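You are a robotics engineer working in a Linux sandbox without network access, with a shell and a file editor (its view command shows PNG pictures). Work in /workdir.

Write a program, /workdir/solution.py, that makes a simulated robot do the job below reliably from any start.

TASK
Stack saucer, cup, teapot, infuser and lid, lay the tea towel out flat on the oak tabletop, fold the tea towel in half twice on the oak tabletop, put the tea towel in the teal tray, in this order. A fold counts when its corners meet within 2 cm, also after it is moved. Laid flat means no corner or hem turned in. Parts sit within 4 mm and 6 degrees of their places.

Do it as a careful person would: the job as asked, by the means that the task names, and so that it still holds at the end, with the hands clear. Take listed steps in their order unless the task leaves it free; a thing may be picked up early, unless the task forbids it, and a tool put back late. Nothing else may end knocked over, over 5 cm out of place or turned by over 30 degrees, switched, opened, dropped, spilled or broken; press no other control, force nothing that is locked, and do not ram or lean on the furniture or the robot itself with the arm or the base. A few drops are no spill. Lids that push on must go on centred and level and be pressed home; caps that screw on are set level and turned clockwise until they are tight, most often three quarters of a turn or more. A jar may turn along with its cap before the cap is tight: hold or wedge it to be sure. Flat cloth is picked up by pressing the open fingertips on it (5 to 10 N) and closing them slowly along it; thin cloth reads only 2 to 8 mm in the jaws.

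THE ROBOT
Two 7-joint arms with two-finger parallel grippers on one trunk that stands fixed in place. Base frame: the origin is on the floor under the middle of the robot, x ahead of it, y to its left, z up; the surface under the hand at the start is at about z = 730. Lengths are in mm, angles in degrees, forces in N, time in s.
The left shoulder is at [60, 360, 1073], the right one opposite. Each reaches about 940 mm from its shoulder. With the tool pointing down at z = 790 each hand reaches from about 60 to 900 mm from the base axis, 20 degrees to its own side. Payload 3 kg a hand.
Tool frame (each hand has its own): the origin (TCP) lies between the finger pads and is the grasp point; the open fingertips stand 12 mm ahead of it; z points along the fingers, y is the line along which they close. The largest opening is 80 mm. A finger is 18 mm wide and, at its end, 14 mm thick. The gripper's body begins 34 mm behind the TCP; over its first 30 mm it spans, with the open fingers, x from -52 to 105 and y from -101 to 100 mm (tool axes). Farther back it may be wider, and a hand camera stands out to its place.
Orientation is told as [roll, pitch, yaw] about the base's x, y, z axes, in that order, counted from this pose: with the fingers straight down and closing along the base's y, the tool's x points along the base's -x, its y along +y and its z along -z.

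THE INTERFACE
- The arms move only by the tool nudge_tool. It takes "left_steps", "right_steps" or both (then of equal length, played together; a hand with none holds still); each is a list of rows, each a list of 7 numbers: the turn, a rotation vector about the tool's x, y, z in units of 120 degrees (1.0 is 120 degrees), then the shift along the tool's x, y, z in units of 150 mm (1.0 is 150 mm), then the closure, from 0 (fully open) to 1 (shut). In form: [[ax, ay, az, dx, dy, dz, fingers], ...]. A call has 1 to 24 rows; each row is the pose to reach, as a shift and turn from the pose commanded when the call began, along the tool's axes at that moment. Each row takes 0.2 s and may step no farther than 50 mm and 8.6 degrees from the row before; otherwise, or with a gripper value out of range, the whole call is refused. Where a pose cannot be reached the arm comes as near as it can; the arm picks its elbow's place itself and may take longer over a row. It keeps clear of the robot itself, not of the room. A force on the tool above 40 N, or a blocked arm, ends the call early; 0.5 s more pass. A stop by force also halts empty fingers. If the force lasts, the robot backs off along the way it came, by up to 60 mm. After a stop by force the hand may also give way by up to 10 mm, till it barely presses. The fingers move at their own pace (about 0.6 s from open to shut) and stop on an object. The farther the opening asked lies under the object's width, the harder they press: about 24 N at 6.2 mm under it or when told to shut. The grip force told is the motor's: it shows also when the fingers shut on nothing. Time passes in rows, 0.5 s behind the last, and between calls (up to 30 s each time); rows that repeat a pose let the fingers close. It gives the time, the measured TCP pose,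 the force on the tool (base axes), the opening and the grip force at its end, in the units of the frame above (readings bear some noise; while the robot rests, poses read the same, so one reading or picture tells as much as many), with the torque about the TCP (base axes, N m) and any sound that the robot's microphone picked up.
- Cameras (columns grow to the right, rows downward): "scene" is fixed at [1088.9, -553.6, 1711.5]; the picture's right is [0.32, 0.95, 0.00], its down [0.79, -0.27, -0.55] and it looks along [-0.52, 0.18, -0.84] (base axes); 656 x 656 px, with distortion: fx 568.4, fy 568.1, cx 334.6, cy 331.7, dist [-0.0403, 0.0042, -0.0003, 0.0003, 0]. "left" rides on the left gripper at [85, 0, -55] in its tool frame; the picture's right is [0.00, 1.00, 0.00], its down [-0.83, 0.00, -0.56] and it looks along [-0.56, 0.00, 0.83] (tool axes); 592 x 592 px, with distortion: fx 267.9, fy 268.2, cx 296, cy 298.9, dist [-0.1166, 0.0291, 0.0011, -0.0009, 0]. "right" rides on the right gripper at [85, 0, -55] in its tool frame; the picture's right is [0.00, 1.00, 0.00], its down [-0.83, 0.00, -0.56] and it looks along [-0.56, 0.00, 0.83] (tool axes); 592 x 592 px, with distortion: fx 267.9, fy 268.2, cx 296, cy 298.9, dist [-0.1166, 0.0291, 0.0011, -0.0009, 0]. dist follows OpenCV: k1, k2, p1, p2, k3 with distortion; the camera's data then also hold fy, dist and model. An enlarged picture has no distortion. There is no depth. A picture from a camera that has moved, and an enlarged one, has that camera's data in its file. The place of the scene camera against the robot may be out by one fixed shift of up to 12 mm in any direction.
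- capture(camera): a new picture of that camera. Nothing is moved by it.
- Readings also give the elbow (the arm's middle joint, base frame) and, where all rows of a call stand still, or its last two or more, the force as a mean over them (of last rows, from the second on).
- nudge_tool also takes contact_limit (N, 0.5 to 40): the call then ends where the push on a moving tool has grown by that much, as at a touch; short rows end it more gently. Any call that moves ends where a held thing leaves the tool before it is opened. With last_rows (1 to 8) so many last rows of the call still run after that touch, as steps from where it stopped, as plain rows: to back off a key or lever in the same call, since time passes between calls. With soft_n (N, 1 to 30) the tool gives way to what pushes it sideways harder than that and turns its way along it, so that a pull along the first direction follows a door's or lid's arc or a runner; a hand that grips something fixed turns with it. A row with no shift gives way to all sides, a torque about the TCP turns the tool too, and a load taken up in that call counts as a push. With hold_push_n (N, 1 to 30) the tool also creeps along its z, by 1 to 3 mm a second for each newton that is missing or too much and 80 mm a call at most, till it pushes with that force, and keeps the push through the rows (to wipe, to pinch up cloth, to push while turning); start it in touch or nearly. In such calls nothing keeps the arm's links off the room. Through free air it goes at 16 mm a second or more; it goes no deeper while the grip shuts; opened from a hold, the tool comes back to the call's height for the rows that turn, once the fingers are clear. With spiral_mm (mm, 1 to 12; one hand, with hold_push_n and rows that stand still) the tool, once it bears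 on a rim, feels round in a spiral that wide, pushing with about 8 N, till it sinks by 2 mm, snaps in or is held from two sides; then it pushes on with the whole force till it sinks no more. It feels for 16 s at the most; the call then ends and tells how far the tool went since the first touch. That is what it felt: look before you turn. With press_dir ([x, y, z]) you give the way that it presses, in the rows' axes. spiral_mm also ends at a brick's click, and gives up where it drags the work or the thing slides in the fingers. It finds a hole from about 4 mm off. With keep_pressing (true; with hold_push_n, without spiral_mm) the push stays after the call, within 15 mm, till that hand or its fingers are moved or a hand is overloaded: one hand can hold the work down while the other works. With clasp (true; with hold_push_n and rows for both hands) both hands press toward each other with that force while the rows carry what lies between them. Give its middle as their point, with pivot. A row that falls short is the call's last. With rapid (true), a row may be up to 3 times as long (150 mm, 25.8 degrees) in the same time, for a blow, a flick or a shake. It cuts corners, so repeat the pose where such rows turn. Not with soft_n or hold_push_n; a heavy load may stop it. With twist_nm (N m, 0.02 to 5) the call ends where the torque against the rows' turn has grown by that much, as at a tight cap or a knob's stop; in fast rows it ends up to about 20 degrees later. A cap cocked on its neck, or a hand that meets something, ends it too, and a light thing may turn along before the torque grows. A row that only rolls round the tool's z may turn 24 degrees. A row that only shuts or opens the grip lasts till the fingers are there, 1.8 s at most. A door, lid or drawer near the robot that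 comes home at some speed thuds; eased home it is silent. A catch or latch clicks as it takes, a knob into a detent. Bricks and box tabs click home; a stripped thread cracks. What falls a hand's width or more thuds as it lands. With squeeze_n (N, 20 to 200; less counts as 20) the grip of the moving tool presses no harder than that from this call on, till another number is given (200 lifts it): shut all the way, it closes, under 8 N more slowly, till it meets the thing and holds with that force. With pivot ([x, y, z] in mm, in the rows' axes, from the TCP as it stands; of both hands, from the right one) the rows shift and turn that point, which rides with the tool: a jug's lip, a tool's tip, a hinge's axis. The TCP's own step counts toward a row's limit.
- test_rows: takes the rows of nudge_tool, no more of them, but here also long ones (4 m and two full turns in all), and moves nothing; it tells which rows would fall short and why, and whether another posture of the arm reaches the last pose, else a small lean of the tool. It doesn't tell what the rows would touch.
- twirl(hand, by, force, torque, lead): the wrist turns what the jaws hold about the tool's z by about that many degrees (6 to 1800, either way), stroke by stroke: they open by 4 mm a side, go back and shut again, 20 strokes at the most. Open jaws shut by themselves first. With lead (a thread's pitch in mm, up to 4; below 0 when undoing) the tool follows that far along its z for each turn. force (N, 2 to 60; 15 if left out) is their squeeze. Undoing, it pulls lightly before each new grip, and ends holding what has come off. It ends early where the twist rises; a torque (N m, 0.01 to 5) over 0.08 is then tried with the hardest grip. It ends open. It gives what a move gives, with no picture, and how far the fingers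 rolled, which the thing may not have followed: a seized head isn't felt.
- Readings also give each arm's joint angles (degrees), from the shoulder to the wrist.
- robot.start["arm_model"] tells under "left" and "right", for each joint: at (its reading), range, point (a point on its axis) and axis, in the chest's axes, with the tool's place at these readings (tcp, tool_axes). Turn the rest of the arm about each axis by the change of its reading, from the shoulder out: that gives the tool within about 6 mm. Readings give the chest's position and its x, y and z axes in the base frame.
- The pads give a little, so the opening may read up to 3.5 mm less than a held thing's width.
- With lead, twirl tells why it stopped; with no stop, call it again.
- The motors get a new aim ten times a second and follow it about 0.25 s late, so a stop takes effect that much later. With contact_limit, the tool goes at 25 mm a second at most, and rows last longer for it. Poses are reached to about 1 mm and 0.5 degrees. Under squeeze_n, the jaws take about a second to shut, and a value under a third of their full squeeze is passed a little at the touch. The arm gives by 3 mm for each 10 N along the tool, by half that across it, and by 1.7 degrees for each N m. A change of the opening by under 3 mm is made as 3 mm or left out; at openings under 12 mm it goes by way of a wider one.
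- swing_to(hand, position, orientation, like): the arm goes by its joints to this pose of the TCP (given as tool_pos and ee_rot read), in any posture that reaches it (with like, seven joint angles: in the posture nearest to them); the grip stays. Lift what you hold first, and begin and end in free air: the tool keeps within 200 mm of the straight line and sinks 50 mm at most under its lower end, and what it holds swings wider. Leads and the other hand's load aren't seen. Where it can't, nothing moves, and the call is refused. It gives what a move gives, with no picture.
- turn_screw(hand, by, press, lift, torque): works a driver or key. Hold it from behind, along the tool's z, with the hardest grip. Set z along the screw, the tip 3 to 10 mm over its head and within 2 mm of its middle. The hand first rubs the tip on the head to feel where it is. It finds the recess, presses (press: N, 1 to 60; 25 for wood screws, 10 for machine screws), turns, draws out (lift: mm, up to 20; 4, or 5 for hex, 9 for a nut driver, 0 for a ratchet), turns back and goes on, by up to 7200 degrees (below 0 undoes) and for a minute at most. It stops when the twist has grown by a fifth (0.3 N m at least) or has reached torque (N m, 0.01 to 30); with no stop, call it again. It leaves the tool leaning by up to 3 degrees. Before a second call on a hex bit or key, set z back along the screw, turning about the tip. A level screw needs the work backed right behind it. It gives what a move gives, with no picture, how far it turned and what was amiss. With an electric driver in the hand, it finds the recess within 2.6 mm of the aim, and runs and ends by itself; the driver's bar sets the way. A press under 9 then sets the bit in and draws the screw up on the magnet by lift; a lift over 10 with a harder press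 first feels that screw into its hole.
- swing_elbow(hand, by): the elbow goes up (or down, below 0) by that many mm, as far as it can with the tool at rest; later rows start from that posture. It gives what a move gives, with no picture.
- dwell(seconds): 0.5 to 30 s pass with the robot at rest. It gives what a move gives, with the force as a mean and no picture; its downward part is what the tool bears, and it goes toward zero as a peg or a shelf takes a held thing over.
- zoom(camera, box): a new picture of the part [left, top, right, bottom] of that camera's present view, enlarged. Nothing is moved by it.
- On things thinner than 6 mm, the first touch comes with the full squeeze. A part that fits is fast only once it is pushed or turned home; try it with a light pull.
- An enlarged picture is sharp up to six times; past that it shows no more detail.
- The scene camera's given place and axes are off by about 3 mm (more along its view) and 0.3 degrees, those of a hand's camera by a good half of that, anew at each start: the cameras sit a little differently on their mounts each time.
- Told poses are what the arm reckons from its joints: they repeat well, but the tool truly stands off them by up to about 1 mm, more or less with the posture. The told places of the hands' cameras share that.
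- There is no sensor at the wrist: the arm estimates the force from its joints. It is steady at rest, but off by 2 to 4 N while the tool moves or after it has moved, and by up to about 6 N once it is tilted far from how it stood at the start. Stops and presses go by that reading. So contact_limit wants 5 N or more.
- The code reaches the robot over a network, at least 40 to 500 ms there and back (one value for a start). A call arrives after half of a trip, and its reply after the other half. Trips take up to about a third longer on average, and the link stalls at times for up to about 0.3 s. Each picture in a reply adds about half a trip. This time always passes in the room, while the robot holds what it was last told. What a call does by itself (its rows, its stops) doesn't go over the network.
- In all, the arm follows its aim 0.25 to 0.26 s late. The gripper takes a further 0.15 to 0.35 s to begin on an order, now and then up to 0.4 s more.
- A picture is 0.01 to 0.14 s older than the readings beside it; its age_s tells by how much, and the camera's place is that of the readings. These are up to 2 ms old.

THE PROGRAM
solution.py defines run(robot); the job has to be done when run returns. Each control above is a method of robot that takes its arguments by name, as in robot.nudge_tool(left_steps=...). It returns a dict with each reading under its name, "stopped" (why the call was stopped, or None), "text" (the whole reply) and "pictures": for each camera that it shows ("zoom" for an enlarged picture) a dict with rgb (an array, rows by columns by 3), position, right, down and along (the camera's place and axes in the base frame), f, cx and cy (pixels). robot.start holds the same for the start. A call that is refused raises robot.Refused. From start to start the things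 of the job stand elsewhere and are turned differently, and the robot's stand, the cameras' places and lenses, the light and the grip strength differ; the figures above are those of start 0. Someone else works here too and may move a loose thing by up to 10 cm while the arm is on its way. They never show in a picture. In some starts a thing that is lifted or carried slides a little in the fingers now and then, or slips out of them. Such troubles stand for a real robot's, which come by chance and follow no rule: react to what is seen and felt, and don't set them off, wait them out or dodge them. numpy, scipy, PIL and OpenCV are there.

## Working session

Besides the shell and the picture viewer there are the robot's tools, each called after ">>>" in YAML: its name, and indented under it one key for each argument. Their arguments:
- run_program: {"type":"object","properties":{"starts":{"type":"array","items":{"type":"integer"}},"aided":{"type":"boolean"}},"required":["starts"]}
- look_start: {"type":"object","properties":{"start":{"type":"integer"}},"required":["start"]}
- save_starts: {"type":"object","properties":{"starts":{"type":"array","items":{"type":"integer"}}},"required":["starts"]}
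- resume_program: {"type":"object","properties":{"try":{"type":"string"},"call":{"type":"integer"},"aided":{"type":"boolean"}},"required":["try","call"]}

Start 0 reads:
time_s: 0.0
left_tool_pos: [639.3, -26.0, 1030.0]
left_ee_rot: [0.0, -0.1, 0.0]
left_wrist_force: [0.0, 0.0, 0.0]
left_wrist_torque: [0.0, 0.0, 0.0]
left_width: 80.0
left_finger_force: 0.0
left_joint angles: [30.1, 28.4, 4.6, 84.8, -2.5, 66.8, 35.1]
left_elbow: [248.9, 243.0, 1311.9]
right_tool_pos: [450.9, -512.8, 1078.0]
right_ee_rot: [0.0, 0.0, 0.0]
right_wrist_force: [0.0, 0.0, 0.0]
right_wrist_torque: [0.0, 0.0, 0.0]
right_width: 80.0
right_finger_force: 0.1
right_joint angles: [-21.8, -22.5, 0.4, 141.1, 0.2, 61.4, -21.5]
right_elbow: [18.9, -343.1, 1396.0]
chest position: [0.1, 0.0, 1072.9]
chest axes: [[1.0, 0.0004, 0.0], [-0.0004, 1.0, 0.0], [0.0, 0.0, 1.0]]
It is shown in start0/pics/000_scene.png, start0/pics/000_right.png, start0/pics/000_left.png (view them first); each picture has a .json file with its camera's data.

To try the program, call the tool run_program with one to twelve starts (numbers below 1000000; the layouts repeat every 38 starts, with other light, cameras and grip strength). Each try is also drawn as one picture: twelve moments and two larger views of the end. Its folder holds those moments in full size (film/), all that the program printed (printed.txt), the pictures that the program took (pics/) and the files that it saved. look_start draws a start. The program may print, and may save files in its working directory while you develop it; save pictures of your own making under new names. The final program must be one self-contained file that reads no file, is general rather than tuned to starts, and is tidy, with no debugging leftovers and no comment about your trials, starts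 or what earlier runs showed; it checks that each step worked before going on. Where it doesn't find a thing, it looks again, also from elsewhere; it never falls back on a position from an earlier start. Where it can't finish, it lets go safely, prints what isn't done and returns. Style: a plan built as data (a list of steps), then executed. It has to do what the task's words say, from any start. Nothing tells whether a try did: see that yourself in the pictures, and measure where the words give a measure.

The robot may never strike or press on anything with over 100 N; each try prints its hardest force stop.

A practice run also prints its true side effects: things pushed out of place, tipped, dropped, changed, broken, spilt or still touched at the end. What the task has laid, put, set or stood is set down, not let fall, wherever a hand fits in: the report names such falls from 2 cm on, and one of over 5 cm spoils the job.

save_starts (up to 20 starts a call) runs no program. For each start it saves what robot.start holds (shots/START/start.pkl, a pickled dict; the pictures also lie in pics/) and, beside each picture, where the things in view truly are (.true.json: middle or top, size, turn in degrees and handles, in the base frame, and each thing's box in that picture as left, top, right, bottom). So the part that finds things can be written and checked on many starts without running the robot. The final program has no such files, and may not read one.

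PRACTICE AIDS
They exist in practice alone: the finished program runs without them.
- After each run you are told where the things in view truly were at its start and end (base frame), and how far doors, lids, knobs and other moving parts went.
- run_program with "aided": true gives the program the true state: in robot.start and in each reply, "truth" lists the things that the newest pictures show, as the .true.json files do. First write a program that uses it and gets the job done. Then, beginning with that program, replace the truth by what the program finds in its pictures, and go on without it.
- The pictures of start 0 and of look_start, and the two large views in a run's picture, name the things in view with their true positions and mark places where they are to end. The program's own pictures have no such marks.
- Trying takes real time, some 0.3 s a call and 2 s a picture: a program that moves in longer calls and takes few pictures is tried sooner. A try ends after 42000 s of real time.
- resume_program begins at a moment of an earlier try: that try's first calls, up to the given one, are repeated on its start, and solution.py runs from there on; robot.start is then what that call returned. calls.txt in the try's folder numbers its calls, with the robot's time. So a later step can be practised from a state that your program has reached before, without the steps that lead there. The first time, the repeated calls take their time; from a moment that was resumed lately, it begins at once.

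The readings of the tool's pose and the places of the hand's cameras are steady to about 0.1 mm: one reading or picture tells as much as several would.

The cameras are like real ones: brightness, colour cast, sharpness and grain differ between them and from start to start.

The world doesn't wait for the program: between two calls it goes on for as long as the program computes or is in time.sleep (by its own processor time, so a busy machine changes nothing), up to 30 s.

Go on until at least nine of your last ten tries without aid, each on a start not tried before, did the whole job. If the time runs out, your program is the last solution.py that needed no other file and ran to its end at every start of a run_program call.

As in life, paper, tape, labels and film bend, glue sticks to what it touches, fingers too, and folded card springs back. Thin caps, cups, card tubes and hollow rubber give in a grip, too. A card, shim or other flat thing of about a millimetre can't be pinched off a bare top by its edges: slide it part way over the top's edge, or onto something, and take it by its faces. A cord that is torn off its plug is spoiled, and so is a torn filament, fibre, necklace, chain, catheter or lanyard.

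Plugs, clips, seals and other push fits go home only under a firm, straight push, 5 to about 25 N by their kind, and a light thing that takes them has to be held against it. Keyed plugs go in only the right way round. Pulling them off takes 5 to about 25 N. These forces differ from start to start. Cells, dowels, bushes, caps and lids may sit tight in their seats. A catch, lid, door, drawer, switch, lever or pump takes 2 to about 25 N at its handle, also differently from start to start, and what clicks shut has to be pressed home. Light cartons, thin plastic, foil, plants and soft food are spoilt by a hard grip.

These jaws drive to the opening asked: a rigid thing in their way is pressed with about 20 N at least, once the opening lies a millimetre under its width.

```bash
cd /workdir; ls -laR . | head -50; nproc; free -g; python3 -c "import cv2, scipy, numpy; print(cv2.__version__, scipy.__version__, numpy.__version__)"; for f in start0/pics/*.json; do echo $f; cat $f; echo; done
```

```text
.:
total 16
drwxr-xr-x  4 agent agent 4096 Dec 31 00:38 .
drwxr-xr-x 22 root  root  4096 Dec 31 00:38 ..
drwxr-xr-x  2 agent agent 4096 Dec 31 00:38 pics
drwxr-xr-x  3 agent agent 4096 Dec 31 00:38 start0

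./pics:
total 8
drwxr-xr-x 2 agent agent 4096 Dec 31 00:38 .
drwxr-xr-x 4 agent agent 4096 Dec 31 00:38 ..

./start0:
total 12
drwxr-xr-x 3 agent agent 4096 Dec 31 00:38 .
drwxr-xr-x 4 agent agent 4096 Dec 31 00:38 ..
drwxr-xr-x 2 agent agent 4096 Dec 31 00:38 pics

./start0/pics:
total 1464
drwxr-xr-x 2 agent agent   4096 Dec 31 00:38 .
drwxr-xr-x 3 agent agent   4096 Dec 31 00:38 ..
-rw-r--r-- 1 agent agent    273 Jan  1  1970 000_left.json
-rw-r--r-- 1 agent agent 422256 Jan  1  1970 000_left.png
-rw-r--r-- 1 agent agent    274 Jan  1  1970 000_right.json
-rw-r--r-- 1 agent agent 421892 Jan  1  1970 000_right.png
-rw-r--r-- 1 agent agent    274 Jan  1  1970 000_scene.json
-rw-r--r-- 1 agent agent 625007 Jan  1  1970 000_scene.png
2
               total        used        free      shared  buff/cache   available
Mem:               3           0           3           0           0           3
Swap:              0           0           0
4.12.0 1.16.1 2.3.5
start0/pics/000_left.json
{"position": [554.1, -27.2, 1085.0], "right": [-0.0003, 1.0, 0.0008], "down": [0.8261, -0.0002, 0.5635], "along": [0.5635, 0.0008, -0.8261], "f": 267.9, "cx": 296.0, "cy": 298.9, "fy": 268.2, "dist": [-0.1166, 0.0291, 0.0011, -0.0009, 0], "model": "radial", "age_s": 0.039}
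start0/pics/000_right.json
{"position": [365.1, -511.5, 1133.3], "right": [0.0005, 1.0, 0.0001], "down": [0.8275, -0.0004, 0.5614], "along": [0.5614, -0.0003, -0.8275], "f": 267.9, "cx": 296.0, "cy": 298.9, "fy": 268.2, "dist": [-0.1166, 0.0291, 0.0011, -0.0009, 0], "model": "radial", "age_s": 0.023}
start0/pics/000_scene.json
{"position": [1088.9, -553.6, 1711.5], "right": [0.3204, 0.9473, 0.0], "down": [0.793, -0.2682, -0.547], "along": [-0.5182, 0.1753, -0.8371], "f": 568.4, "cx": 334.6, "cy": 331.7, "fy": 568.1, "dist": [-0.0403, 0.0042, -0.0003, 0.0003, 0], "model": "radial", "age_s": 0.058}
```

View /workdir/start0/pics/000_scene.png

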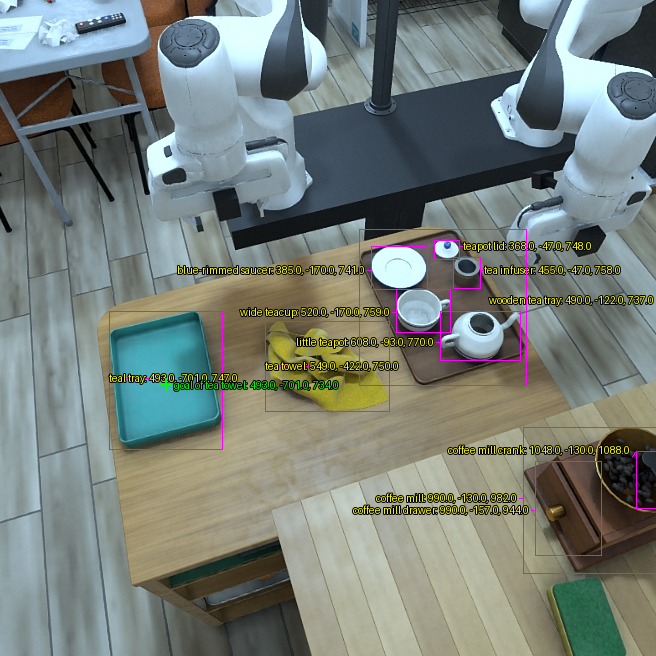

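View /workdir/start0/pics/000_left.png

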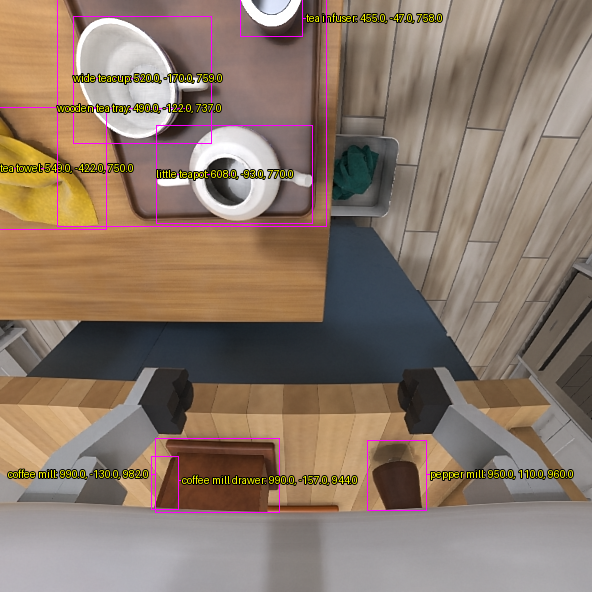

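View /workdir/start0/pics/000_right.png

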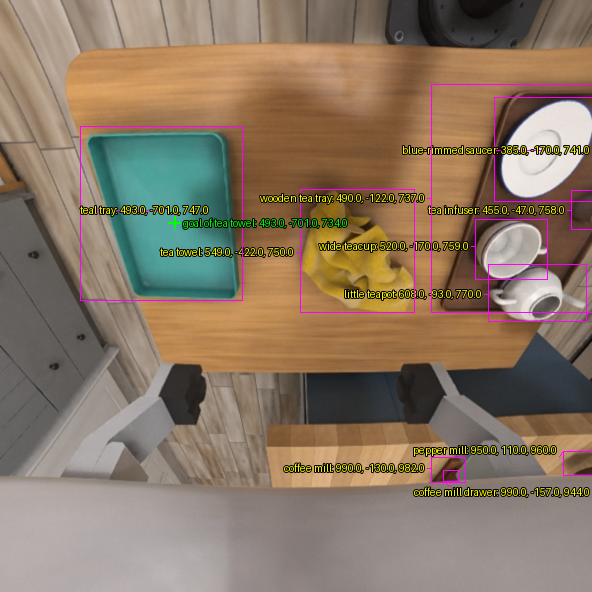

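>>> save_starts:
  starts: [0,1,2,3,4,5,6,7,8,9,10,11,12,13,14,15,16,17,18,19]

```text
shots/0: start.pkl, pics/000_scene.true.json, pics/000_right.true.json, pics/000_left.true.json
shots/1: start.pkl, pics/000_scene.true.json, pics/000_right.true.json, pics/000_left.true.json
shots/2: start.pkl, pics/000_scene.true.json, pics/000_right.true.json, pics/000_left.true.json
shots/3: start.pkl, pics/000_scene.true.json, pics/000_right.true.json, pics/000_left.true.json
shots/4: start.pkl, pics/000_scene.true.json, pics/000_right.true.json, pics/000_left.true.json
shots/5: start.pkl, pics/000_scene.true.json, pics/000_right.true.json, pics/000_left.true.json
shots/6: start.pkl, pics/000_scene.true.json, pics/000_right.true.json, pics/000_left.true.json
shots/7: start.pkl, pics/000_scene.true.json, pics/000_right.true.json, pics/000_left.true.json
shots/8: start.pkl, pics/000_scene.true.json, pics/000_right.true.json, pics/000_left.true.json
shots/9: start.pkl, pics/000_scene.true.json, pics/000_right.true.json, pics/000_left.true.json
shots/10: start.pkl, pics/000_scene.true.json, pics/000_right.true.json, pics/000_left.true.json
shots/11: start.pkl, pics/000_scene.true.json, pics/000_right.true.json, pics/000_left.true.json
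shots/12: start.pkl, pics/000_scene.true.json, pics/000_right.true.json, pics/000_left.true.json
shots/13: start.pkl, pics/000_scene.true.json, pics/000_right.true.json, pics/000_left.true.json
shots/14: start.pkl, pics/000_scene.true.json, pics/000_right.true.json, pics/000_left.true.json
shots/15: start.pkl, pics/000_scene.true.json, pics/000_right.true.json, pics/000_left.true.json
shots/16: start.pkl, pics/000_scene.true.json, pics/000_right.true.json, pics/000_left.true.json
shots/17: start.pkl, pics/000_scene.true.json, pics/000_right.true.json, pics/000_left.true.json
shots/18: start.pkl, pics/000_scene.true.json, pics/000_right.true.json, pics/000_left.true.json
shots/19: start.pkl, pics/000_scene.true.json, pics/000_right.true.json, pics/000_left.true.json
```

```bash
cd /workdir; ls -R shots/0; cat shots/0/pics/000_scene.true.json; echo; python3 -c "
import pickle
d=pickle.load(open('shots/0/start.pkl','rb'))
for k,v in d.items():
    if k=='pictures':
        for c,p in v.items(): print(c,{a:(b.shape if hasattr(b,'shape') else b) for a,b in p.items()})
    else: print(k,':',v)
"
```

```text
shots/0:
pics
start.pkl

shots/0/pics:
000_left.json
000_left.png
000_left.true.json
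000_right.json
000_right.png
000_right.true.json
000_scene.json
000_scene.png
000_scene.true.json
{"time_s": 0.0, "things": [{"name": "blue-rimmed saucer", "centre": [385.0, -170.0, 741.0], "size": [120.0, 117.0, 15.0], "yaw": -90.0, "tilt": 0, "foot_top_z": [734.0, 749.0], "box": [371, 246, 427, 289]}, {"name": "wide teacup", "centre": [520.0, -170.0, 759.0], "size": [118.0, 90.0, 50.0], "yaw": 90.0, "tilt": 0, "foot_top_z": [734.0, 784.0], "box": [396, 289, 450, 332]}, {"name": "little teapot", "centre": [608.0, -93.0, 770.0], "size": [168.0, 100.0, 72.0], "yaw": -90.0, "tilt": 0, "foot_top_z": [734.0, 806.0], "box": [440, 311, 520, 360]}, {"name": "tea infuser", "centre": [455.0, -47.0, 758.0], "size": [53.0, 53.0, 49.0], "yaw": -90.0, "tilt": 0, "foot_top_z": [734.0, 783.0], "box": [453, 257, 480, 288]}, {"name": "teapot lid", "centre": [368.0, -47.0, 748.0], "size": [54.0, 54.0, 29.0], "yaw": -90.0, "tilt": 0, "foot_top_z": [734.0, 763.0], "box": [434, 240, 459, 259]}, {"name": "tea towel", "centre": [549.0, -422.0, 750.0], "corners": [[446.0, -460.0, 755.0], [577.0, -508.0, 731.0], [671.0, -320.0, 731.0], [637.0, -302.0, 731.0]], "top_z": 796.0, "own_corners": [[488.0, -400.0, 737.0], [448.0, -464.0, 731.0], [528.0, -448.0, 758.0], [670.0, -305.0, 731.0]], "lies_open": 0.26, "box": [265, 321, 389, 411]}, {"name": "oak tabletop", "top": [561.0, -400.0, 730.0], "size": [820.0, 552.0], "yaw": -90.0}, {"name": "basket", "top": [493.0, -701.0, 734.0], "size": [176.0, 244.0], "yaw": -92.0}, {"name": "wooden tea tray", "centre": [490.0, -122.0, 737.0], "size": [240.0, 350.0, 14.0], "yaw": -90.0, "tilt": 0, "foot_top_z": [730.0, 744.0], "box": [359, 229, 526, 385]}, {"name": "pepper mill", "centre": [950.0, 110.0, 960.0], "size": [62.0, 62.0, 120.0], "yaw": 0.0, "tilt": 0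, "foot_top_z": [900.0, 1020.0]}, {"name": "coffee mill", "centre": [990.0, -130.0, 982.0], "size": [150.0, 150.0, 165.0], "yaw": 0.0, "tilt": 0, "foot_top_z": [900.0, 1065.0], "box": [523, 427, 675, 573]}, {"name": "coffee mill drawer", "centre": [990.0, -157.0, 944.0], "handles": [[990.0, -213.0, 950.0]], "moves": "slides", "axis": [0.0, -1.0, 0.0], "now": -0.0, "shut_open": [0.0, 70.0], "box": [535, 461, 601, 555]}, {"name": "teal tray", "centre": [493.0, -701.0, 747.0], "size": [182.0, 250.0, 35.0], "yaw": -92.0, "tilt": 0, "foot_top_z": [730.0, 765.0], "box": [109, 311, 222, 449]}, {"name": "coffee mill crank", "centre": [1048.0, -130.0, 1088.0], "handles": [[1075.0, -130.0, 1101.0]], "moves": "turns", "axis": [0.0, 0.0, -1.0], "pivot": [990.0, -130.0, 1065.0], "now": -0.0, "shut_open": [0.0, 360.0], "box": [636, 451, 674, 508]}]}
stopped : None
text : time_s: 0.0
left_tool_pos: [639.3, -26.0, 1030.0]
left_ee_rot: [0.0, -0.1, 0.0]
left_wrist_force: [0.0, 0.0, 0.0]
left_wrist_torque: [0.0, 0.0, 0.0]
left_width: 80.0
left_finger_force: 0.0
left_joint angles: [30.1, 28.4, 4.6, 84.8, -2.5, 66.8, 35.1]
left_elbow: [248.9, 243.0, 1311.9]
right_tool_pos: [450.9, -512.8, 1078.0]
right_ee_rot: [0.0, 0.0, 0.0]
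right_wrist_force: [0.0, 0.0, 0.0]
right_wrist_torque: [0.0, 0.0, 0.0]
right_width: 80.0
right_finger_force: 0.1
right_joint angles: [-21.8, -22.5, 0.4, 141.1, 0.2, 61.4, -21.5]
right_elbow: [18.9, -343.1, 1396.0]
chest position: [0.1, 0.0, 1072.9]
chest axes: [[1.0, 0.0004, 0.0], [-0.0004, 1.0, 0.0], [0.0, 0.0, 1.0]]
time_s : 0.0
left_tool_pos : [639.3, -26.0, 1030.0]
left_ee_rot : [0.0, -0.1, 0.0]
left_wrist_force : [0.0, 0.0, 0.0]
left_wrist_torque : [0.0, 0.0, 0.0]
left_width : 80.0
left_finger_force : 0.0
left_joint angles : [30.1, 28.4, 4.6, 84.8, -2.5, 66.8, 35.1]
left_elbow : [248.9, 243.0, 1311.9]
right_tool_pos : [450.9, -512.8, 1078.0]
right_ee_rot : [0.0, 0.0, 0.0]
right_wrist_force : [0.0, 0.0, 0.0]
right_wrist_torque : [0.0, 0.0, 0.0]
right_width : 80.0
right_finger_force : 0.1
right_joint angles : [-21.8, -22.5, 0.4, 141.1, 0.2, 61.4, -21.5]
right_elbow : [18.9, -343.1, 1396.0]
chest position : [0.1, 0.0, 1072.9]
chest axes : [[1.0, 0.0004, 0.0], [-0.0004, 1.0, 0.0], [0.0, 0.0, 1.0]]
scene {'position': (3,), 'right': (3,), 'down': (3,), 'along': (3,), 'f': 568.4, 'cx': 334.6, 'cy': 331.7, 'fy': 568.1, 'dist': (5,), 'model': 'radial', 'age_s': 0.058, 'rgb': (656, 656, 3)}
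right {'position': (3,), 'right': (3,), 'down': (3,), 'along': (3,), 'f': 267.9, 'cx': 296.0, 'cy': 298.9, 'fy': 268.2, 'dist': (5,), 'model': 'radial', 'age_s': 0.023, 'rgb': (592, 592, 3)}
left {'position': (3,), 'right': (3,), 'down': (3,), 'along': (3,), 'f': 267.9, 'cx': 296.0, 'cy': 298.9, 'fy': 268.2, 'dist': (5,), 'model': 'radial', 'age_s': 0.039, 'rgb': (592, 592, 3)}
arm_model : {'left': {'at': [30.08, 28.39, 4.57, 84.85, -2.46, 66.78, 35.07], 'range': [[-164.0, 164.0], [-99.0, 99.0], [-164.0, 164.0], [6.0, 174.0], [-164.0, 164.0], [-33.0, 179.0], [-209.0, 119.0]], 'point': [[60.0, 360.0, 0.0], [60.0, 360.0, 0.0], [190.0, 284.7, 278.0], [249.3, 242.8, 238.9], [566.9, 24.3, 163.8], [566.9, 24.3, 163.8], [639.2, -26.3, 56.9]], 'axis': [[0.0, 0.0, -1.0], [0.5012, 0.8653, 0.0], [-0.4114, 0.2383, -0.8798], [0.5603, 0.8275, -0.0379], [-0.753, 0.5278, 0.393], [0.5746, 0.8185, 0.0016], [-0.0021, -0.0005, 1.0]], 'slides': [False, False, False, False, False, False, False], 'tcp': [639.4, -26.2, -43.1], 'tool_axes': [[-1.0, 0.0, -0.0021], [0.0, 1.0, 0.0005], [0.0021, 0.0005, -1.0]]}, 'right': {'at': [-21.84, -22.53, 0.43, 141.15, 0.16, 61.42, -21.49], 'range': [[-164.0, 164.0], [-99.0, 99.0], [-164.0, 164.0], [6.0, 174.0], [-164.0, 164.0], [-33.0, 179.0], [-209.0, 119.0]], 'point': [[60.0, -360.0, 0.0], [60.0, -360.0, 0.0], [-52.4, -314.9, 291.9], [18.6, -342.7, 323.5], [369.0, -480.7, 212.0], [369.0, -480.7, 212.0], [450.8, -513.0, 105.0]], 'axis': [[0.0, 0.0, 1.0], [0.3721, 0.9282, 0.0], [-0.3557, 0.1426, 0.9237], [0.3656, 0.9308, -0.0029], [0.8166, -0.3222, -0.4789], [0.3668, 0.9303, -0.0005], [-0.0007, -0.0002, -1.0]], 'slides': [False, False, False, False, False, False, False], 'tcp': [450.7, -513.0, 5.0], 'tool_axes': [[-1.0, 0.0005, 0.0007], [0.0005, 1.0, -0.0002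], [-0.0007, -0.0002, -1.0]]}}
```

>>> save_starts:
  starts: [20,21,22,23,24,25,26,27,28,29,30,31,32,33,34,35,36,37,38,39]

```text
shots/20: start.pkl, pics/000_scene.true.json, pics/000_right.true.json, pics/000_left.true.json
shots/21: start.pkl, pics/000_scene.true.json, pics/000_right.true.json, pics/000_left.true.json
shots/22: start.pkl, pics/000_scene.true.json, pics/000_right.true.json, pics/000_left.true.json
shots/23: start.pkl, pics/000_scene.true.json, pics/000_right.true.json, pics/000_left.true.json
shots/24: start.pkl, pics/000_scene.true.json, pics/000_right.true.json, pics/000_left.true.json
shots/25: start.pkl, pics/000_scene.true.json, pics/000_right.true.json, pics/000_left.true.json
shots/26: start.pkl, pics/000_scene.true.json, pics/000_right.true.json, pics/000_left.true.json
shots/27: start.pkl, pics/000_scene.true.json, pics/000_right.true.json, pics/000_left.true.json
shots/28: start.pkl, pics/000_scene.true.json, pics/000_right.true.json, pics/000_left.true.json
shots/29: start.pkl, pics/000_scene.true.json, pics/000_right.true.json, pics/000_left.true.json
shots/30: start.pkl, pics/000_scene.true.json, pics/000_right.true.json, pics/000_left.true.json
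shots/31: start.pkl, pics/000_scene.true.json, pics/000_right.true.json, pics/000_left.true.json
shots/32: start.pkl, pics/000_scene.true.json, pics/000_right.true.json, pics/000_left.true.json
shots/33: start.pkl, pics/000_scene.true.json, pics/000_right.true.json, pics/000_left.true.json
shots/34: start.pkl, pics/000_scene.true.json, pics/000_right.true.json, pics/000_left.true.json
shots/35: start.pkl, pics/000_scene.true.json, pics/000_right.true.json, pics/000_left.true.json
shots/36: start.pkl, pics/000_scene.true.json, pics/000_right.true.json, pics/000_left.true.json
shots/37: start.pkl, pics/000_scene.true.json, pics/000_right.true.json, pics/000_left.true.json
shots/38: start.pkl, pics/000_scene.true.json, pics/000_right.true.json, pics/000_left.true.json
shots/39: start.pkl, pics/000_scene.true.json, pics/000_right.true.json, pics/000_left.true.json
```

```bash
cd /workdir; mkdir -p dev view; cat > dev/summ.py <<'E'
import json,pickle,numpy as np
from PIL import Image, ImageDraw
for s in range(40):
    T={}
    for c in ['scene','left','right']:
        for t in json.load(open(f'shots/{s}/pics/000_{c}.true.json'))['things']: T[t['name']]=t
    d=pickle.load(open(f'shots/{s}/start.pkl','rb'))
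    def f(n):
        t=T.get(n)
        if not t: return n+' none'
        return '%s/%s'%([int(x) for x in t.get('centre',t.get('top'))],t.get('yaw'))
    print(s,'table',f('oak tabletop'),'tray',f('wooden tea tray'),'teal',f('teal tray'),'towel',f('tea towel'),T['tea towel']['lies_open'], T['tea towel']['top_z'])
    print('    ',*[n.split()[-1]+' '+f(n) for n in ['blue-rimmed saucer','wide teacup','little teapot','tea infuser','teapot lid']])
    print('    ',d['left_tool_pos'],d['right_tool_pos'],d['chest position'],d['pictures']['scene']['position'])
for k in range(4):
    im=Image.new('RGB',(4*492,3*492))
    for i in range(10):
        s=k*10+i
        p=Image.fromarray(pickle.load(open(f'shots/{s}/start.pkl','rb'))['pictures']['scene']['rgb']).resize((492,492))
        ImageDraw.Draw(p).text((5,5),str(s),fill='red')
        im.paste(p,((i%4)*492,(i//4)*492))
    im.save(f'view/m{k}.png')
E
python3 dev/summ.py
```

```text
0 table [561, -400, 730]/-90.0 tray [490, -122, 737]/-90.0 teal [493, -701, 747]/-92.0 towel [549, -422, 750]/None 0.26 796.0
     saucer [385, -170, 741]/-90.0 teacup [520, -170, 759]/90.0 teapot [608, -93, 770]/-90.0 infuser [455, -47, 758]/-90.0 lid [368, -47, 748]/-90.0
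     [639.3, -26.0, 1030.0] [450.9, -512.8, 1078.0] [0.1, 0.0, 1072.9] [1088.9 -553.6 1711.5]
1 table [711, -50, 730]/-90.0 tray [634, 221, 737]/-88.0 teal [643, -353, 747]/-91.0 towel [680, -69, 749]/None 0.27 795.0
     saucer [531, 170, 741]/-88.0 teacup [665, 174, 759]/92.0 teapot [751, 253, 770]/-88.0 infuser [597, 295, 758]/-88.0 lid [510, 292, 748]/-88.0
     [571.3, 310.3, 1012.2] [493.3, -173.9, 1044.1] [-0.1, -0.0, 1073.0] [1415.2  207.4 1494.9]
2 table [644, 78, 730]/-45.0 tray [397, 225, 737]/-45.0 teal teal tray none towel [583, 57, 748]/None 0.24 790.0
     saucer [357, 117, 741]/-45.0 teacup [452, 212, 759]/135.0 teapot [461, 328, 770]/-45.0 infuser [320, 253, 758]/-45.0 lid [258, 192, 748]/-45.0
     [586.6, 373.6, 1020.6] [406.3, -55.3, 1071.6] [-0.0, -0.1, 1072.9] [1312.9  428.6 1507.4]
3 table [611, -50, 730]/-90.0 tray [540, 228, 737]/-90.0 teal [537, -345, 747]/-93.0 towel [617, -49, 748]/None 0.29 785.0
     saucer [435, 180, 741]/-90.0 teacup [570, 180, 759]/90.0 teapot [658, 257, 770]/-90.0 infuser [505, 303, 758]/-90.0 lid [418, 303, 748]/-90.0
     [558.1, 257.1, 1048.8] [507.7, -185.9, 982.3] [-0.1, 0.1, 1072.9] [1251.1 -302.8 1574.1]
4 table [611, -400, 730]/-90.0 tray [540, -122, 737]/-90.0 teal [490, -695, 747]/-95.0 towel [592, -403, 752]/None 0.21 800.0
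     saucer [435, -170, 741]/-90.0 teacup [570, -170, 759]/90.0 teapot [658, -93, 770]/-90.0 infuser [505, -47, 758]/-90.0 lid [418, -47, 748]/-90.0
     [408.9, -36.9, 1068.6] [418.8, -525.3, 1039.6] [0.0, -0.2, 1073.1] [1111.2 -795.2 1640.1]
5 table [611, -400, 730]/-90.0 tray [540, -122, 737]/-90.0 teal [543, -700, 747]/-89.0 towel [579, -414, 753]/None 0.22 806.0
     saucer [435, -170, 741]/-90.0 teacup [570, -170, 759]/90.0 teapot [658, -93, 770]/-90.0 infuser [505, -47, 758]/-90.0 lid [418, -47, 748]/-90.0
     [484.7, -19.7, 1081.3] [389.1, -547.3, 1071.2] [-0.0, -0.2, 1073.1] [1132.8   66.5 1587.6]
6 table [611, -50, 730]/-90.0 tray [538, 223, 737]/-89.0 teal [524, -345, 747]/-85.0 towel [521, -57, 752]/None 0.25 794.0
     saucer [434, 172, 741]/-89.0 teacup [569, 175, 759]/91.0 teapot [655, 253, 770]/-89.0 infuser [501, 297, 758]/-89.0 lid [414, 295, 748]/-89.0
     [600.3, 313.7, 1011.4] [649.1, -222.9, 1033.7] [-0.1, 0.1, 1073.0] [1335.3   99.8 1505.5]
7 table [661, 0, 730]/-90.0 tray [590, 278, 737]/-90.0 teal [622, -304, 747]/-93.0 towel [563, -13, 751]/None 0.25 804.0
     saucer [485, 230, 741]/-90.0 teacup [620, 230, 759]/90.0 teapot [708, 307, 770]/-90.0 infuser [555, 353, 758]/-90.0 lid [468, 353, 748]/-90.0
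     [521.3, 377.1, 1026.8] [545.7, -100.5, 1038.3] [-0.1, -0.1, 1072.9] [ 861.7 -833.9 1402.6]
8 table [561, -400, 730]/-90.0 tray [485, -127, 737]/-89.0 teal [475, -712, 747]/-90.0 towel [504, -381, 749]/None 0.26 793.0
     saucer [381, -177, 741]/-89.0 teacup [516, -175, 759]/91.0 teapot [602, -97, 770]/-89.0 infuser [449, -53, 758]/-89.0 lid [362, -54, 748]/-89.0
     [610.4, -26.0, 1052.2] [377.7, -414.1, 1025.0] [-0.2, -0.0, 1073.1] [ 1117.3 -1408.6  1558.7]
9 table [680, 43, 730]/-45.0 tray [433, 190, 737]/-45.0 teal [825, -234, 747]/-44.0 towel [660, 25, 748]/None 0.24 781.0
     saucer [392, 81, 741]/-45.0 teacup [488, 177, 759]/135.0 teapot [496, 293, 770]/-45.0 infuser [355, 218, 758]/-45.0 lid [293, 156, 748]/-45.0
     [455.3, 279.0, 1033.3] [608.7, -152.7, 975.7] [-0.1, 0.0, 1072.9] [ 471.5  757.6 1589.7]
10 table [644, 149, 730]/-45.0 tray [397, 296, 737]/-45.0 teal teal tray none towel [641, 135, 752]/None 0.21 802.0
     saucer [357, 187, 741]/-45.0 teacup [453, 283, 759]/135.0 teapot [461, 399, 770]/-45.0 infuser [320, 324, 758]/-45.0 lid [258, 262, 748]/-45.0
     [468.0, 434.8, 1015.2] [482.1, -56.7, 1038.3] [-0.0, -0.1, 1072.8] [1385.4  483.5 1402.5]
11 table [711, -50, 730]/-90.0 tray [640, 228, 737]/-90.0 teal [607, -350, 747]/-89.0 towel [607, -73, 748]/None 0.22 780.0
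     saucer [535, 180, 741]/-90.0 teacup [670, 180, 759]/90.0 teapot [758, 257, 770]/-90.0 infuser [605, 303, 758]/-90.0 lid [518, 303, 748]/-90.0
     [481.7, 255.3, 1020.4] [615.9, -242.0, 1058.6] [0.2, 0.1, 1073.0] [1241.1  -50.4 1716.3]
12 table [680, 114, 730]/-45.0 tray [433, 260, 737]/-45.0 teal [817, -166, 747]/-47.0 towel [610, 62, 748]/None 0.24 790.0
     saucer [392, 152, 741]/-45.0 teacup [488, 248, 759]/135.0 teapot [496, 364, 770]/-45.0 infuser [355, 288, 758]/-45.0 lid [293, 227, 748]/-45.0
     [527.3, 348.0, 1038.6] [583.8, -99.0, 990.8] [0.1, -0.0, 1073.0] [1410.1  167.8 1540.2]
13 table [680, 43, 730]/-45.0 tray [438, 192, 737]/-47.0 teal [823, -226, 747]/-43.0 towel [634, -14, 753]/None 0.25 823.0
     saucer [395, 85, 741]/-47.0 teacup [493, 178, 759]/133.0 teapot [504, 293, 770]/-47.0 infuser [361, 222, 758]/-47.0 lid [298, 162, 748]/-47.0
     [604.1, 266.1, 1074.8] [586.8, -140.5, 1058.0] [0.1, -0.2, 1072.9] [1413.4 -138.9 1523.7]
14 table [680, 43, 730]/-45.0 tray [433, 190, 737]/-45.0 teal [812, -248, 747]/-48.0 towel [696, 47, 749]/None 0.27 795.0
     saucer [392, 81, 741]/-45.0 teacup [488, 177, 759]/135.0 teapot [496, 293, 770]/-45.0 infuser [355, 218, 758]/-45.0 lid [293, 156, 748]/-45.0
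     [548.8, 304.9, 997.1] [510.2, -158.5, 1020.0] [-0.0, -0.1, 1072.9] [1454.6  102.1 1485.9]
15 table [611, -50, 730]/-90.0 tray [521, 209, 737]/-92.0 teal [533, -353, 747]/-93.0 towel [527, -35, 750]/None 0.26 791.0
     saucer [414, 166, 741]/-92.0 teacup [549, 160, 759]/88.0 teapot [740, 212, 769]/54.0 infuser [489, 286, 758]/-92.0 lid [402, 289, 748]/-92.0
     [586.2, 292.6, 993.0] [551.5, -218.7, 972.8] [0.1, -0.2, 1073.0] [1263.4 -479.8 1457.8]
16 table [611, -50, 730]/-90.0 tray [537, 223, 737]/-89.0 teal [519, -351, 747]/-90.0 towel [540, -55, 748]/None 0.25 793.0
     saucer [433, 173, 741]/-89.0 teacup [568, 176, 759]/91.0 teapot [655, 254, 770]/-89.0 infuser [501, 298, 758]/-89.0 lid [414, 296, 748]/-89.0
     [600.3, 241.0, 1029.8] [648.2, -185.3, 1032.6] [0.1, -0.1, 1073.0] [1193.3 -462.9 1553. ]
17 table [661, 0, 730]/-90.0 tray [592, 271, 737]/-87.0 teal [623, -301, 747]/-92.0 towel [598, 4, 752]/None 0.27 807.0
     saucer [490, 218, 741]/-87.0 teacup [624, 225, 759]/93.0 teapot [708, 306, 770]/-87.0 infuser [553, 344, 758]/-87.0 lid [466, 339, 748]/-87.0
     [602.8, 285.8, 982.4] [551.2, -119.6, 1046.6] [-0.1, 0.1, 1073.1] [1406.8  106.9 1486.5]
18 table [680, 43, 730]/-45.0 tray [433, 190, 737]/-45.0 teal teal tray none towel [692, 53, 752]/None 0.23 798.0
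     saucer [392, 81, 741]/-45.0 teacup [488, 177, 759]/135.0 teapot [496, 293, 770]/-45.0 infuser [355, 218, 758]/-45.0 lid [293, 156, 748]/-45.0
     [476.4, 285.1, 1077.6] [497.0, -171.6, 1077.6] [-0.0, -0.0, 1072.7] [1513.5  242.7 1919.6]
19 table [611, -50, 730]/-90.0 tray [539, 218, 737]/-87.0 teal [524, -347, 747]/-95.0 towel [628, -46, 749]/None 0.23 788.0
     saucer [437, 164, 741]/-87.0 teacup [572, 172, 759]/93.0 teapot [655, 253, 770]/-87.0 infuser [500, 291, 758]/-87.0 lid [413, 285, 748]/-87.0
     [518.2, 216.7, 1052.4] [581.2, -162.7, 979.2] [-0.1, -0.0, 1072.9] [1580.8 -599.2 1581.6]
20 table [680, 114, 730]/-45.0 tray [431, 257, 737]/-46.0 teal [836, -144, 747]/-48.0 towel [666, 84, 747]/None 0.32 785.0
     saucer [388, 150, 741]/-46.0 teacup [485, 243, 759]/134.0 teapot [496, 359, 770]/-46.0 infuser [353, 287, 758]/-46.0 lid [291, 227, 748]/-46.0
     [539.0, 443.5, 978.1] [612.6, -136.5, 976.0] [0.1, -0.2, 1073.0] [1338.5  498.2 1488.3]
21 table [611, -50, 730]/-90.0 tray [540, 228, 737]/-90.0 teal [521, -358, 747]/-92.0 towel [569, -36, 750]/None 0.22 792.0
     saucer [435, 180, 741]/-90.0 teacup [570, 180, 759]/90.0 teapot [658, 256, 770]/-90.0 infuser [505, 303, 758]/-90.0 lid [418, 303, 748]/-90.0
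     [553.3, 336.7, 1022.4] [663.6, -201.1, 979.9] [-0.1, 0.1, 1073.0] [1287.4 -143.9 1575.4]
22 table [680, 43, 730]/-45.0 tray [433, 190, 737]/-45.0 teal [845, -197, 747]/-44.0 towel [618, -22, 746]/None 0.27 793.0
     saucer [392, 81, 741]/-45.0 teacup [488, 177, 759]/135.0 teapot [496, 293, 770]/-45.0 infuser [355, 218, 758]/-45.0 lid [293, 156, 748]/-45.0
     [630.8, 289.2, 1011.0] [658.6, -158.6, 1057.5] [0.0, -0.1, 1072.9] [1335.  -363.6 1518.3]
23 table [680, 43, 730]/-45.0 tray [433, 190, 737]/-45.0 teal [839, -238, 747]/-45.0 towel [600, -59, 747]/None 0.3 780.0
     saucer [392, 81, 741]/-45.0 teacup [488, 177, 759]/135.0 teapot [496, 293, 770]/-45.0 infuser [355, 218, 758]/-45.0 lid [293, 156, 748]/-45.0
     [527.7, 255.5, 1039.0] [590.5, -244.2, 1053.8] [0.0, -0.2, 1073.1] [ 139.3 -693.9 1425.5]
24 table [680, 43, 730]/-45.0 tray [433, 190, 737]/-45.0 teal [853, -209, 747]/-43.0 towel [683, 33, 751]/None 0.24 787.0
     saucer [392, 81, 741]/-45.0 teacup [488, 177, 759]/135.0 teapot [496, 293, 770]/-45.0 infuser [355, 218, 758]/-45.0 lid [293, 156, 748]/-45.0
     [547.0, 300.6, 1007.6] [548.1, -224.3, 995.7] [0.0, -0.1, 1073.0] [1310.3 -547.3 1387.2]
25 table [611, -50, 730]/-90.0 tray [533, 227, 737]/-90.0 teal [498, -354, 747]/-91.0 towel [505, -49, 750]/None 0.25 794.0
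     saucer [429, 179, 741]/-90.0 teacup [564, 180, 759]/90.0 teapot [752, 277, 769]/78.0 infuser [498, 302, 758]/-90.0 lid [411, 302, 748]/-90.0
     [474.0, 208.9, 1032.4] [639.2, -213.3, 1021.8] [0.0, 0.1, 1073.0] [1336.5 -375.2 1431.7]
26 table [511, -50, 730]/-90.0 tray [438, 228, 737]/-91.0 teal [436, -351, 747]/-90.0 towel [415, -70, 750]/None 0.23 807.0
     saucer [332, 182, 741]/-91.0 teacup [467, 179, 759]/89.0 teapot [556, 253, 770]/-91.0 infuser [405, 304, 758]/-91.0 lid [318, 306, 748]/-91.0
     [540.5, 231.5, 1028.7] [590.7, -240.4, 976.6] [0.1, -0.1, 1072.9] [1297.6  122.6 1403.2]
27 table [511, -50, 730]/-90.0 tray [440, 228, 737]/-90.0 teal [438, -351, 747]/-89.0 towel [477, -72, 749]/None 0.23 783.0
     saucer [335, 180, 741]/-90.0 teacup [470, 180, 759]/90.0 teapot [558, 257, 770]/-90.0 infuser [405, 303, 758]/-90.0 lid [318, 303, 748]/-90.0
     [496.9, 241.2, 988.3] [650.1, -235.3, 1068.0] [-0.1, 0.1, 1072.9] [1178.2   40.8 1586.3]
28 table [661, 0, 730]/-90.0 tray [590, 278, 737]/-90.0 teal [580, -306, 747]/-93.0 towel [666, -2, 752]/None 0.21 794.0
     saucer [485, 230, 741]/-90.0 teacup [620, 230, 759]/90.0 teapot [708, 307, 770]/-90.0 infuser [555, 353, 758]/-90.0 lid [468, 353, 748]/-90.0
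     [522.2, 393.6, 1080.1] [661.6, -104.3, 1044.5] [-0.1, -0.0, 1073.0] [1574.5 -484.5 1705.3]
29 table [644, 78, 730]/-45.0 tray [405, 217, 737]/-42.0 teal [803, -178, 747]/-50.0 towel [587, 12, 751]/None 0.26 801.0
     saucer [370, 108, 741]/-42.0 teacup [461, 207, 759]/138.0 teapot [538, 390, 769]/-74.0 infuser [326, 242, 758]/-42.0 lid [267, 178, 748]/-42.0
     [583.5, 296.6, 1052.9] [663.6, -165.0, 985.1] [0.1, -0.2, 1073.0] [ 634.7  870.6 1484.5]
30 table [680, 43, 730]/-45.0 tray [433, 190, 737]/-45.0 teal [847, -207, 747]/-50.0 towel [691, 22, 752]/None 0.22 809.0
     saucer [392, 81, 741]/-45.0 teacup [488, 177, 759]/135.0 teapot [496, 293, 770]/-45.0 infuser [355, 218, 758]/-45.0 lid [293, 156, 748]/-45.0
     [534.4, 340.2, 1041.4] [546.6, -112.6, 1050.3] [-0.1, -0.0, 1072.9] [ 817.9 -828.7 1416.7]
31 table [680, 43, 730]/-45.0 tray [431, 192, 737]/-44.0 teal [829, -221, 747]/-45.0 towel [600, -21, 747]/None 0.23 780.0
     saucer [392, 84, 741]/-44.0 teacup [486, 180, 759]/136.0 teapot [493, 296, 770]/-44.0 infuser [352, 220, 758]/-44.0 lid [292, 157, 748]/-44.0
     [477.3, 252.6, 1051.4] [603.1, -183.3, 1050.6] [-0.0, 0.0, 1073.1] [1315.3 -298.5 1576.6]
32 table [511, -350, 730]/-90.0 tray [426, -78, 737]/-86.0 teal [416, -652, 747]/-86.0 towel [474, -356, 747]/None 0.3 783.0
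     saucer [324, -133, 741]/-86.0 teacup [459, -124, 759]/94.0 teapot [544, 5, 771]/4.0 infuser [385, -6, 758]/-86.0 lid [299, -12, 748]/-86.0
     [485.5, -5.9, 1036.7] [461.7, -483.1, 1009.3] [-0.0, 0.1, 1073.1] [1020.4 -657.2 1689.9]
33 table [661, 0, 730]/-90.0 tray [590, 278, 737]/-90.0 teal [557, -295, 747]/-96.0 towel [635, -9, 750]/None 0.25 800.0
     saucer [485, 230, 741]/-90.0 teacup [620, 230, 759]/90.0 teapot [708, 306, 770]/-90.0 infuser [555, 353, 758]/-90.0 lid [468, 353, 748]/-90.0
     [593.1, 301.2, 1036.6] [630.9, -124.8, 1039.0] [-0.3, 0.1, 1073.1] [1759.8 -238.8 1550.5]
34 table [644, 78, 730]/-45.0 tray [391, 210, 737]/-42.0 teal [787, -205, 747]/-41.0 towel [662, 79, 749]/None 0.23 793.0
     saucer [357, 100, 741]/-42.0 teacup [447, 201, 759]/138.0 teapot [448, 317, 770]/-42.0 infuser [312, 234, 758]/-42.0 lid [254, 169, 748]/-42.0
     [521.1, 340.6, 998.6] [529.6, -180.6, 1058.4] [0.0, -0.0, 1073.1] [1181.9 -321.2 1642. ]
35 table [611, -50, 730]/-90.0 tray [540, 228, 737]/-90.0 teal [560, -340, 747]/-93.0 towel [539, -63, 753]/None 0.21 801.0
     saucer [435, 180, 741]/-90.0 teacup [570, 180, 759]/90.0 teapot [658, 256, 770]/-90.0 infuser [505, 303, 758]/-90.0 lid [418, 303, 748]/-90.0
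     [464.2, 261.3, 1015.3] [500.8, -202.9, 1000.4] [0.1, 0.1, 1072.9] [ 889.7 -883.6 1921.7]
36 table [680, 43, 730]/-45.0 tray [445, 179, 737]/-47.0 teal [845, -198, 747]/-44.0 towel [610, -29, 749]/None 0.29 787.0
     saucer [401, 73, 741]/-48.0 teacup [500, 164, 759]/132.0 teapot [567, 369, 769]/173.0 infuser [370, 211, 758]/-48.0 lid [305, 152, 748]/-48.0
     [533.9, 325.8, 984.4] [632.7, -225.7, 1076.2] [-0.1, 0.0, 1072.9] [1215.7   30.5 1732.9]
37 table [680, 43, 730]/-45.0 tray [433, 190, 737]/-45.0 teal [828, -227, 747]/-50.0 towel [682, 20, 752]/None 0.26 823.0
     saucer [392, 81, 741]/-45.0 teacup [488, 177, 759]/135.0 teapot [496, 293, 770]/-45.0 infuser [355, 218, 758]/-45.0 lid [293, 156, 748]/-45.0
     [438.3, 290.1, 987.6] [646.4, -220.9, 1025.7] [0.1, 0.1, 1072.9] [1629.1   21.2 1831.2]
38 table [561, -400, 730]/-90.0 tray [490, -122, 737]/-90.0 teal [493, -701, 747]/-92.0 towel [549, -422, 750]/None 0.26 796.0
     saucer [385, -170, 741]/-90.0 teacup [520, -170, 759]/90.0 teapot [608, -93, 770]/-90.0 infuser [455, -47, 758]/-90.0 lid [368, -47, 748]/-90.0
     [479.3, -75.3, 973.9] [349.8, -530.0, 1042.3] [0.2, 0.2, 1072.9] [1156.  -578.1 1651.9]
39 table [711, -50, 730]/-90.0 tray [634, 221, 737]/-88.0 teal [643, -353, 747]/-91.0 towel [680, -69, 749]/None 0.27 795.0
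     saucer [531, 170, 741]/-88.0 teacup [665, 174, 759]/92.0 teapot [751, 253, 770]/-88.0 infuser [597, 295, 758]/-88.0 lid [510, 292, 748]/-88.0
     [569.6, 294.9, 1076.6] [527.8, -144.4, 1067.2] [-0.0, 0.1, 1073.1] [1227.2  -64.7 1726.5]
```

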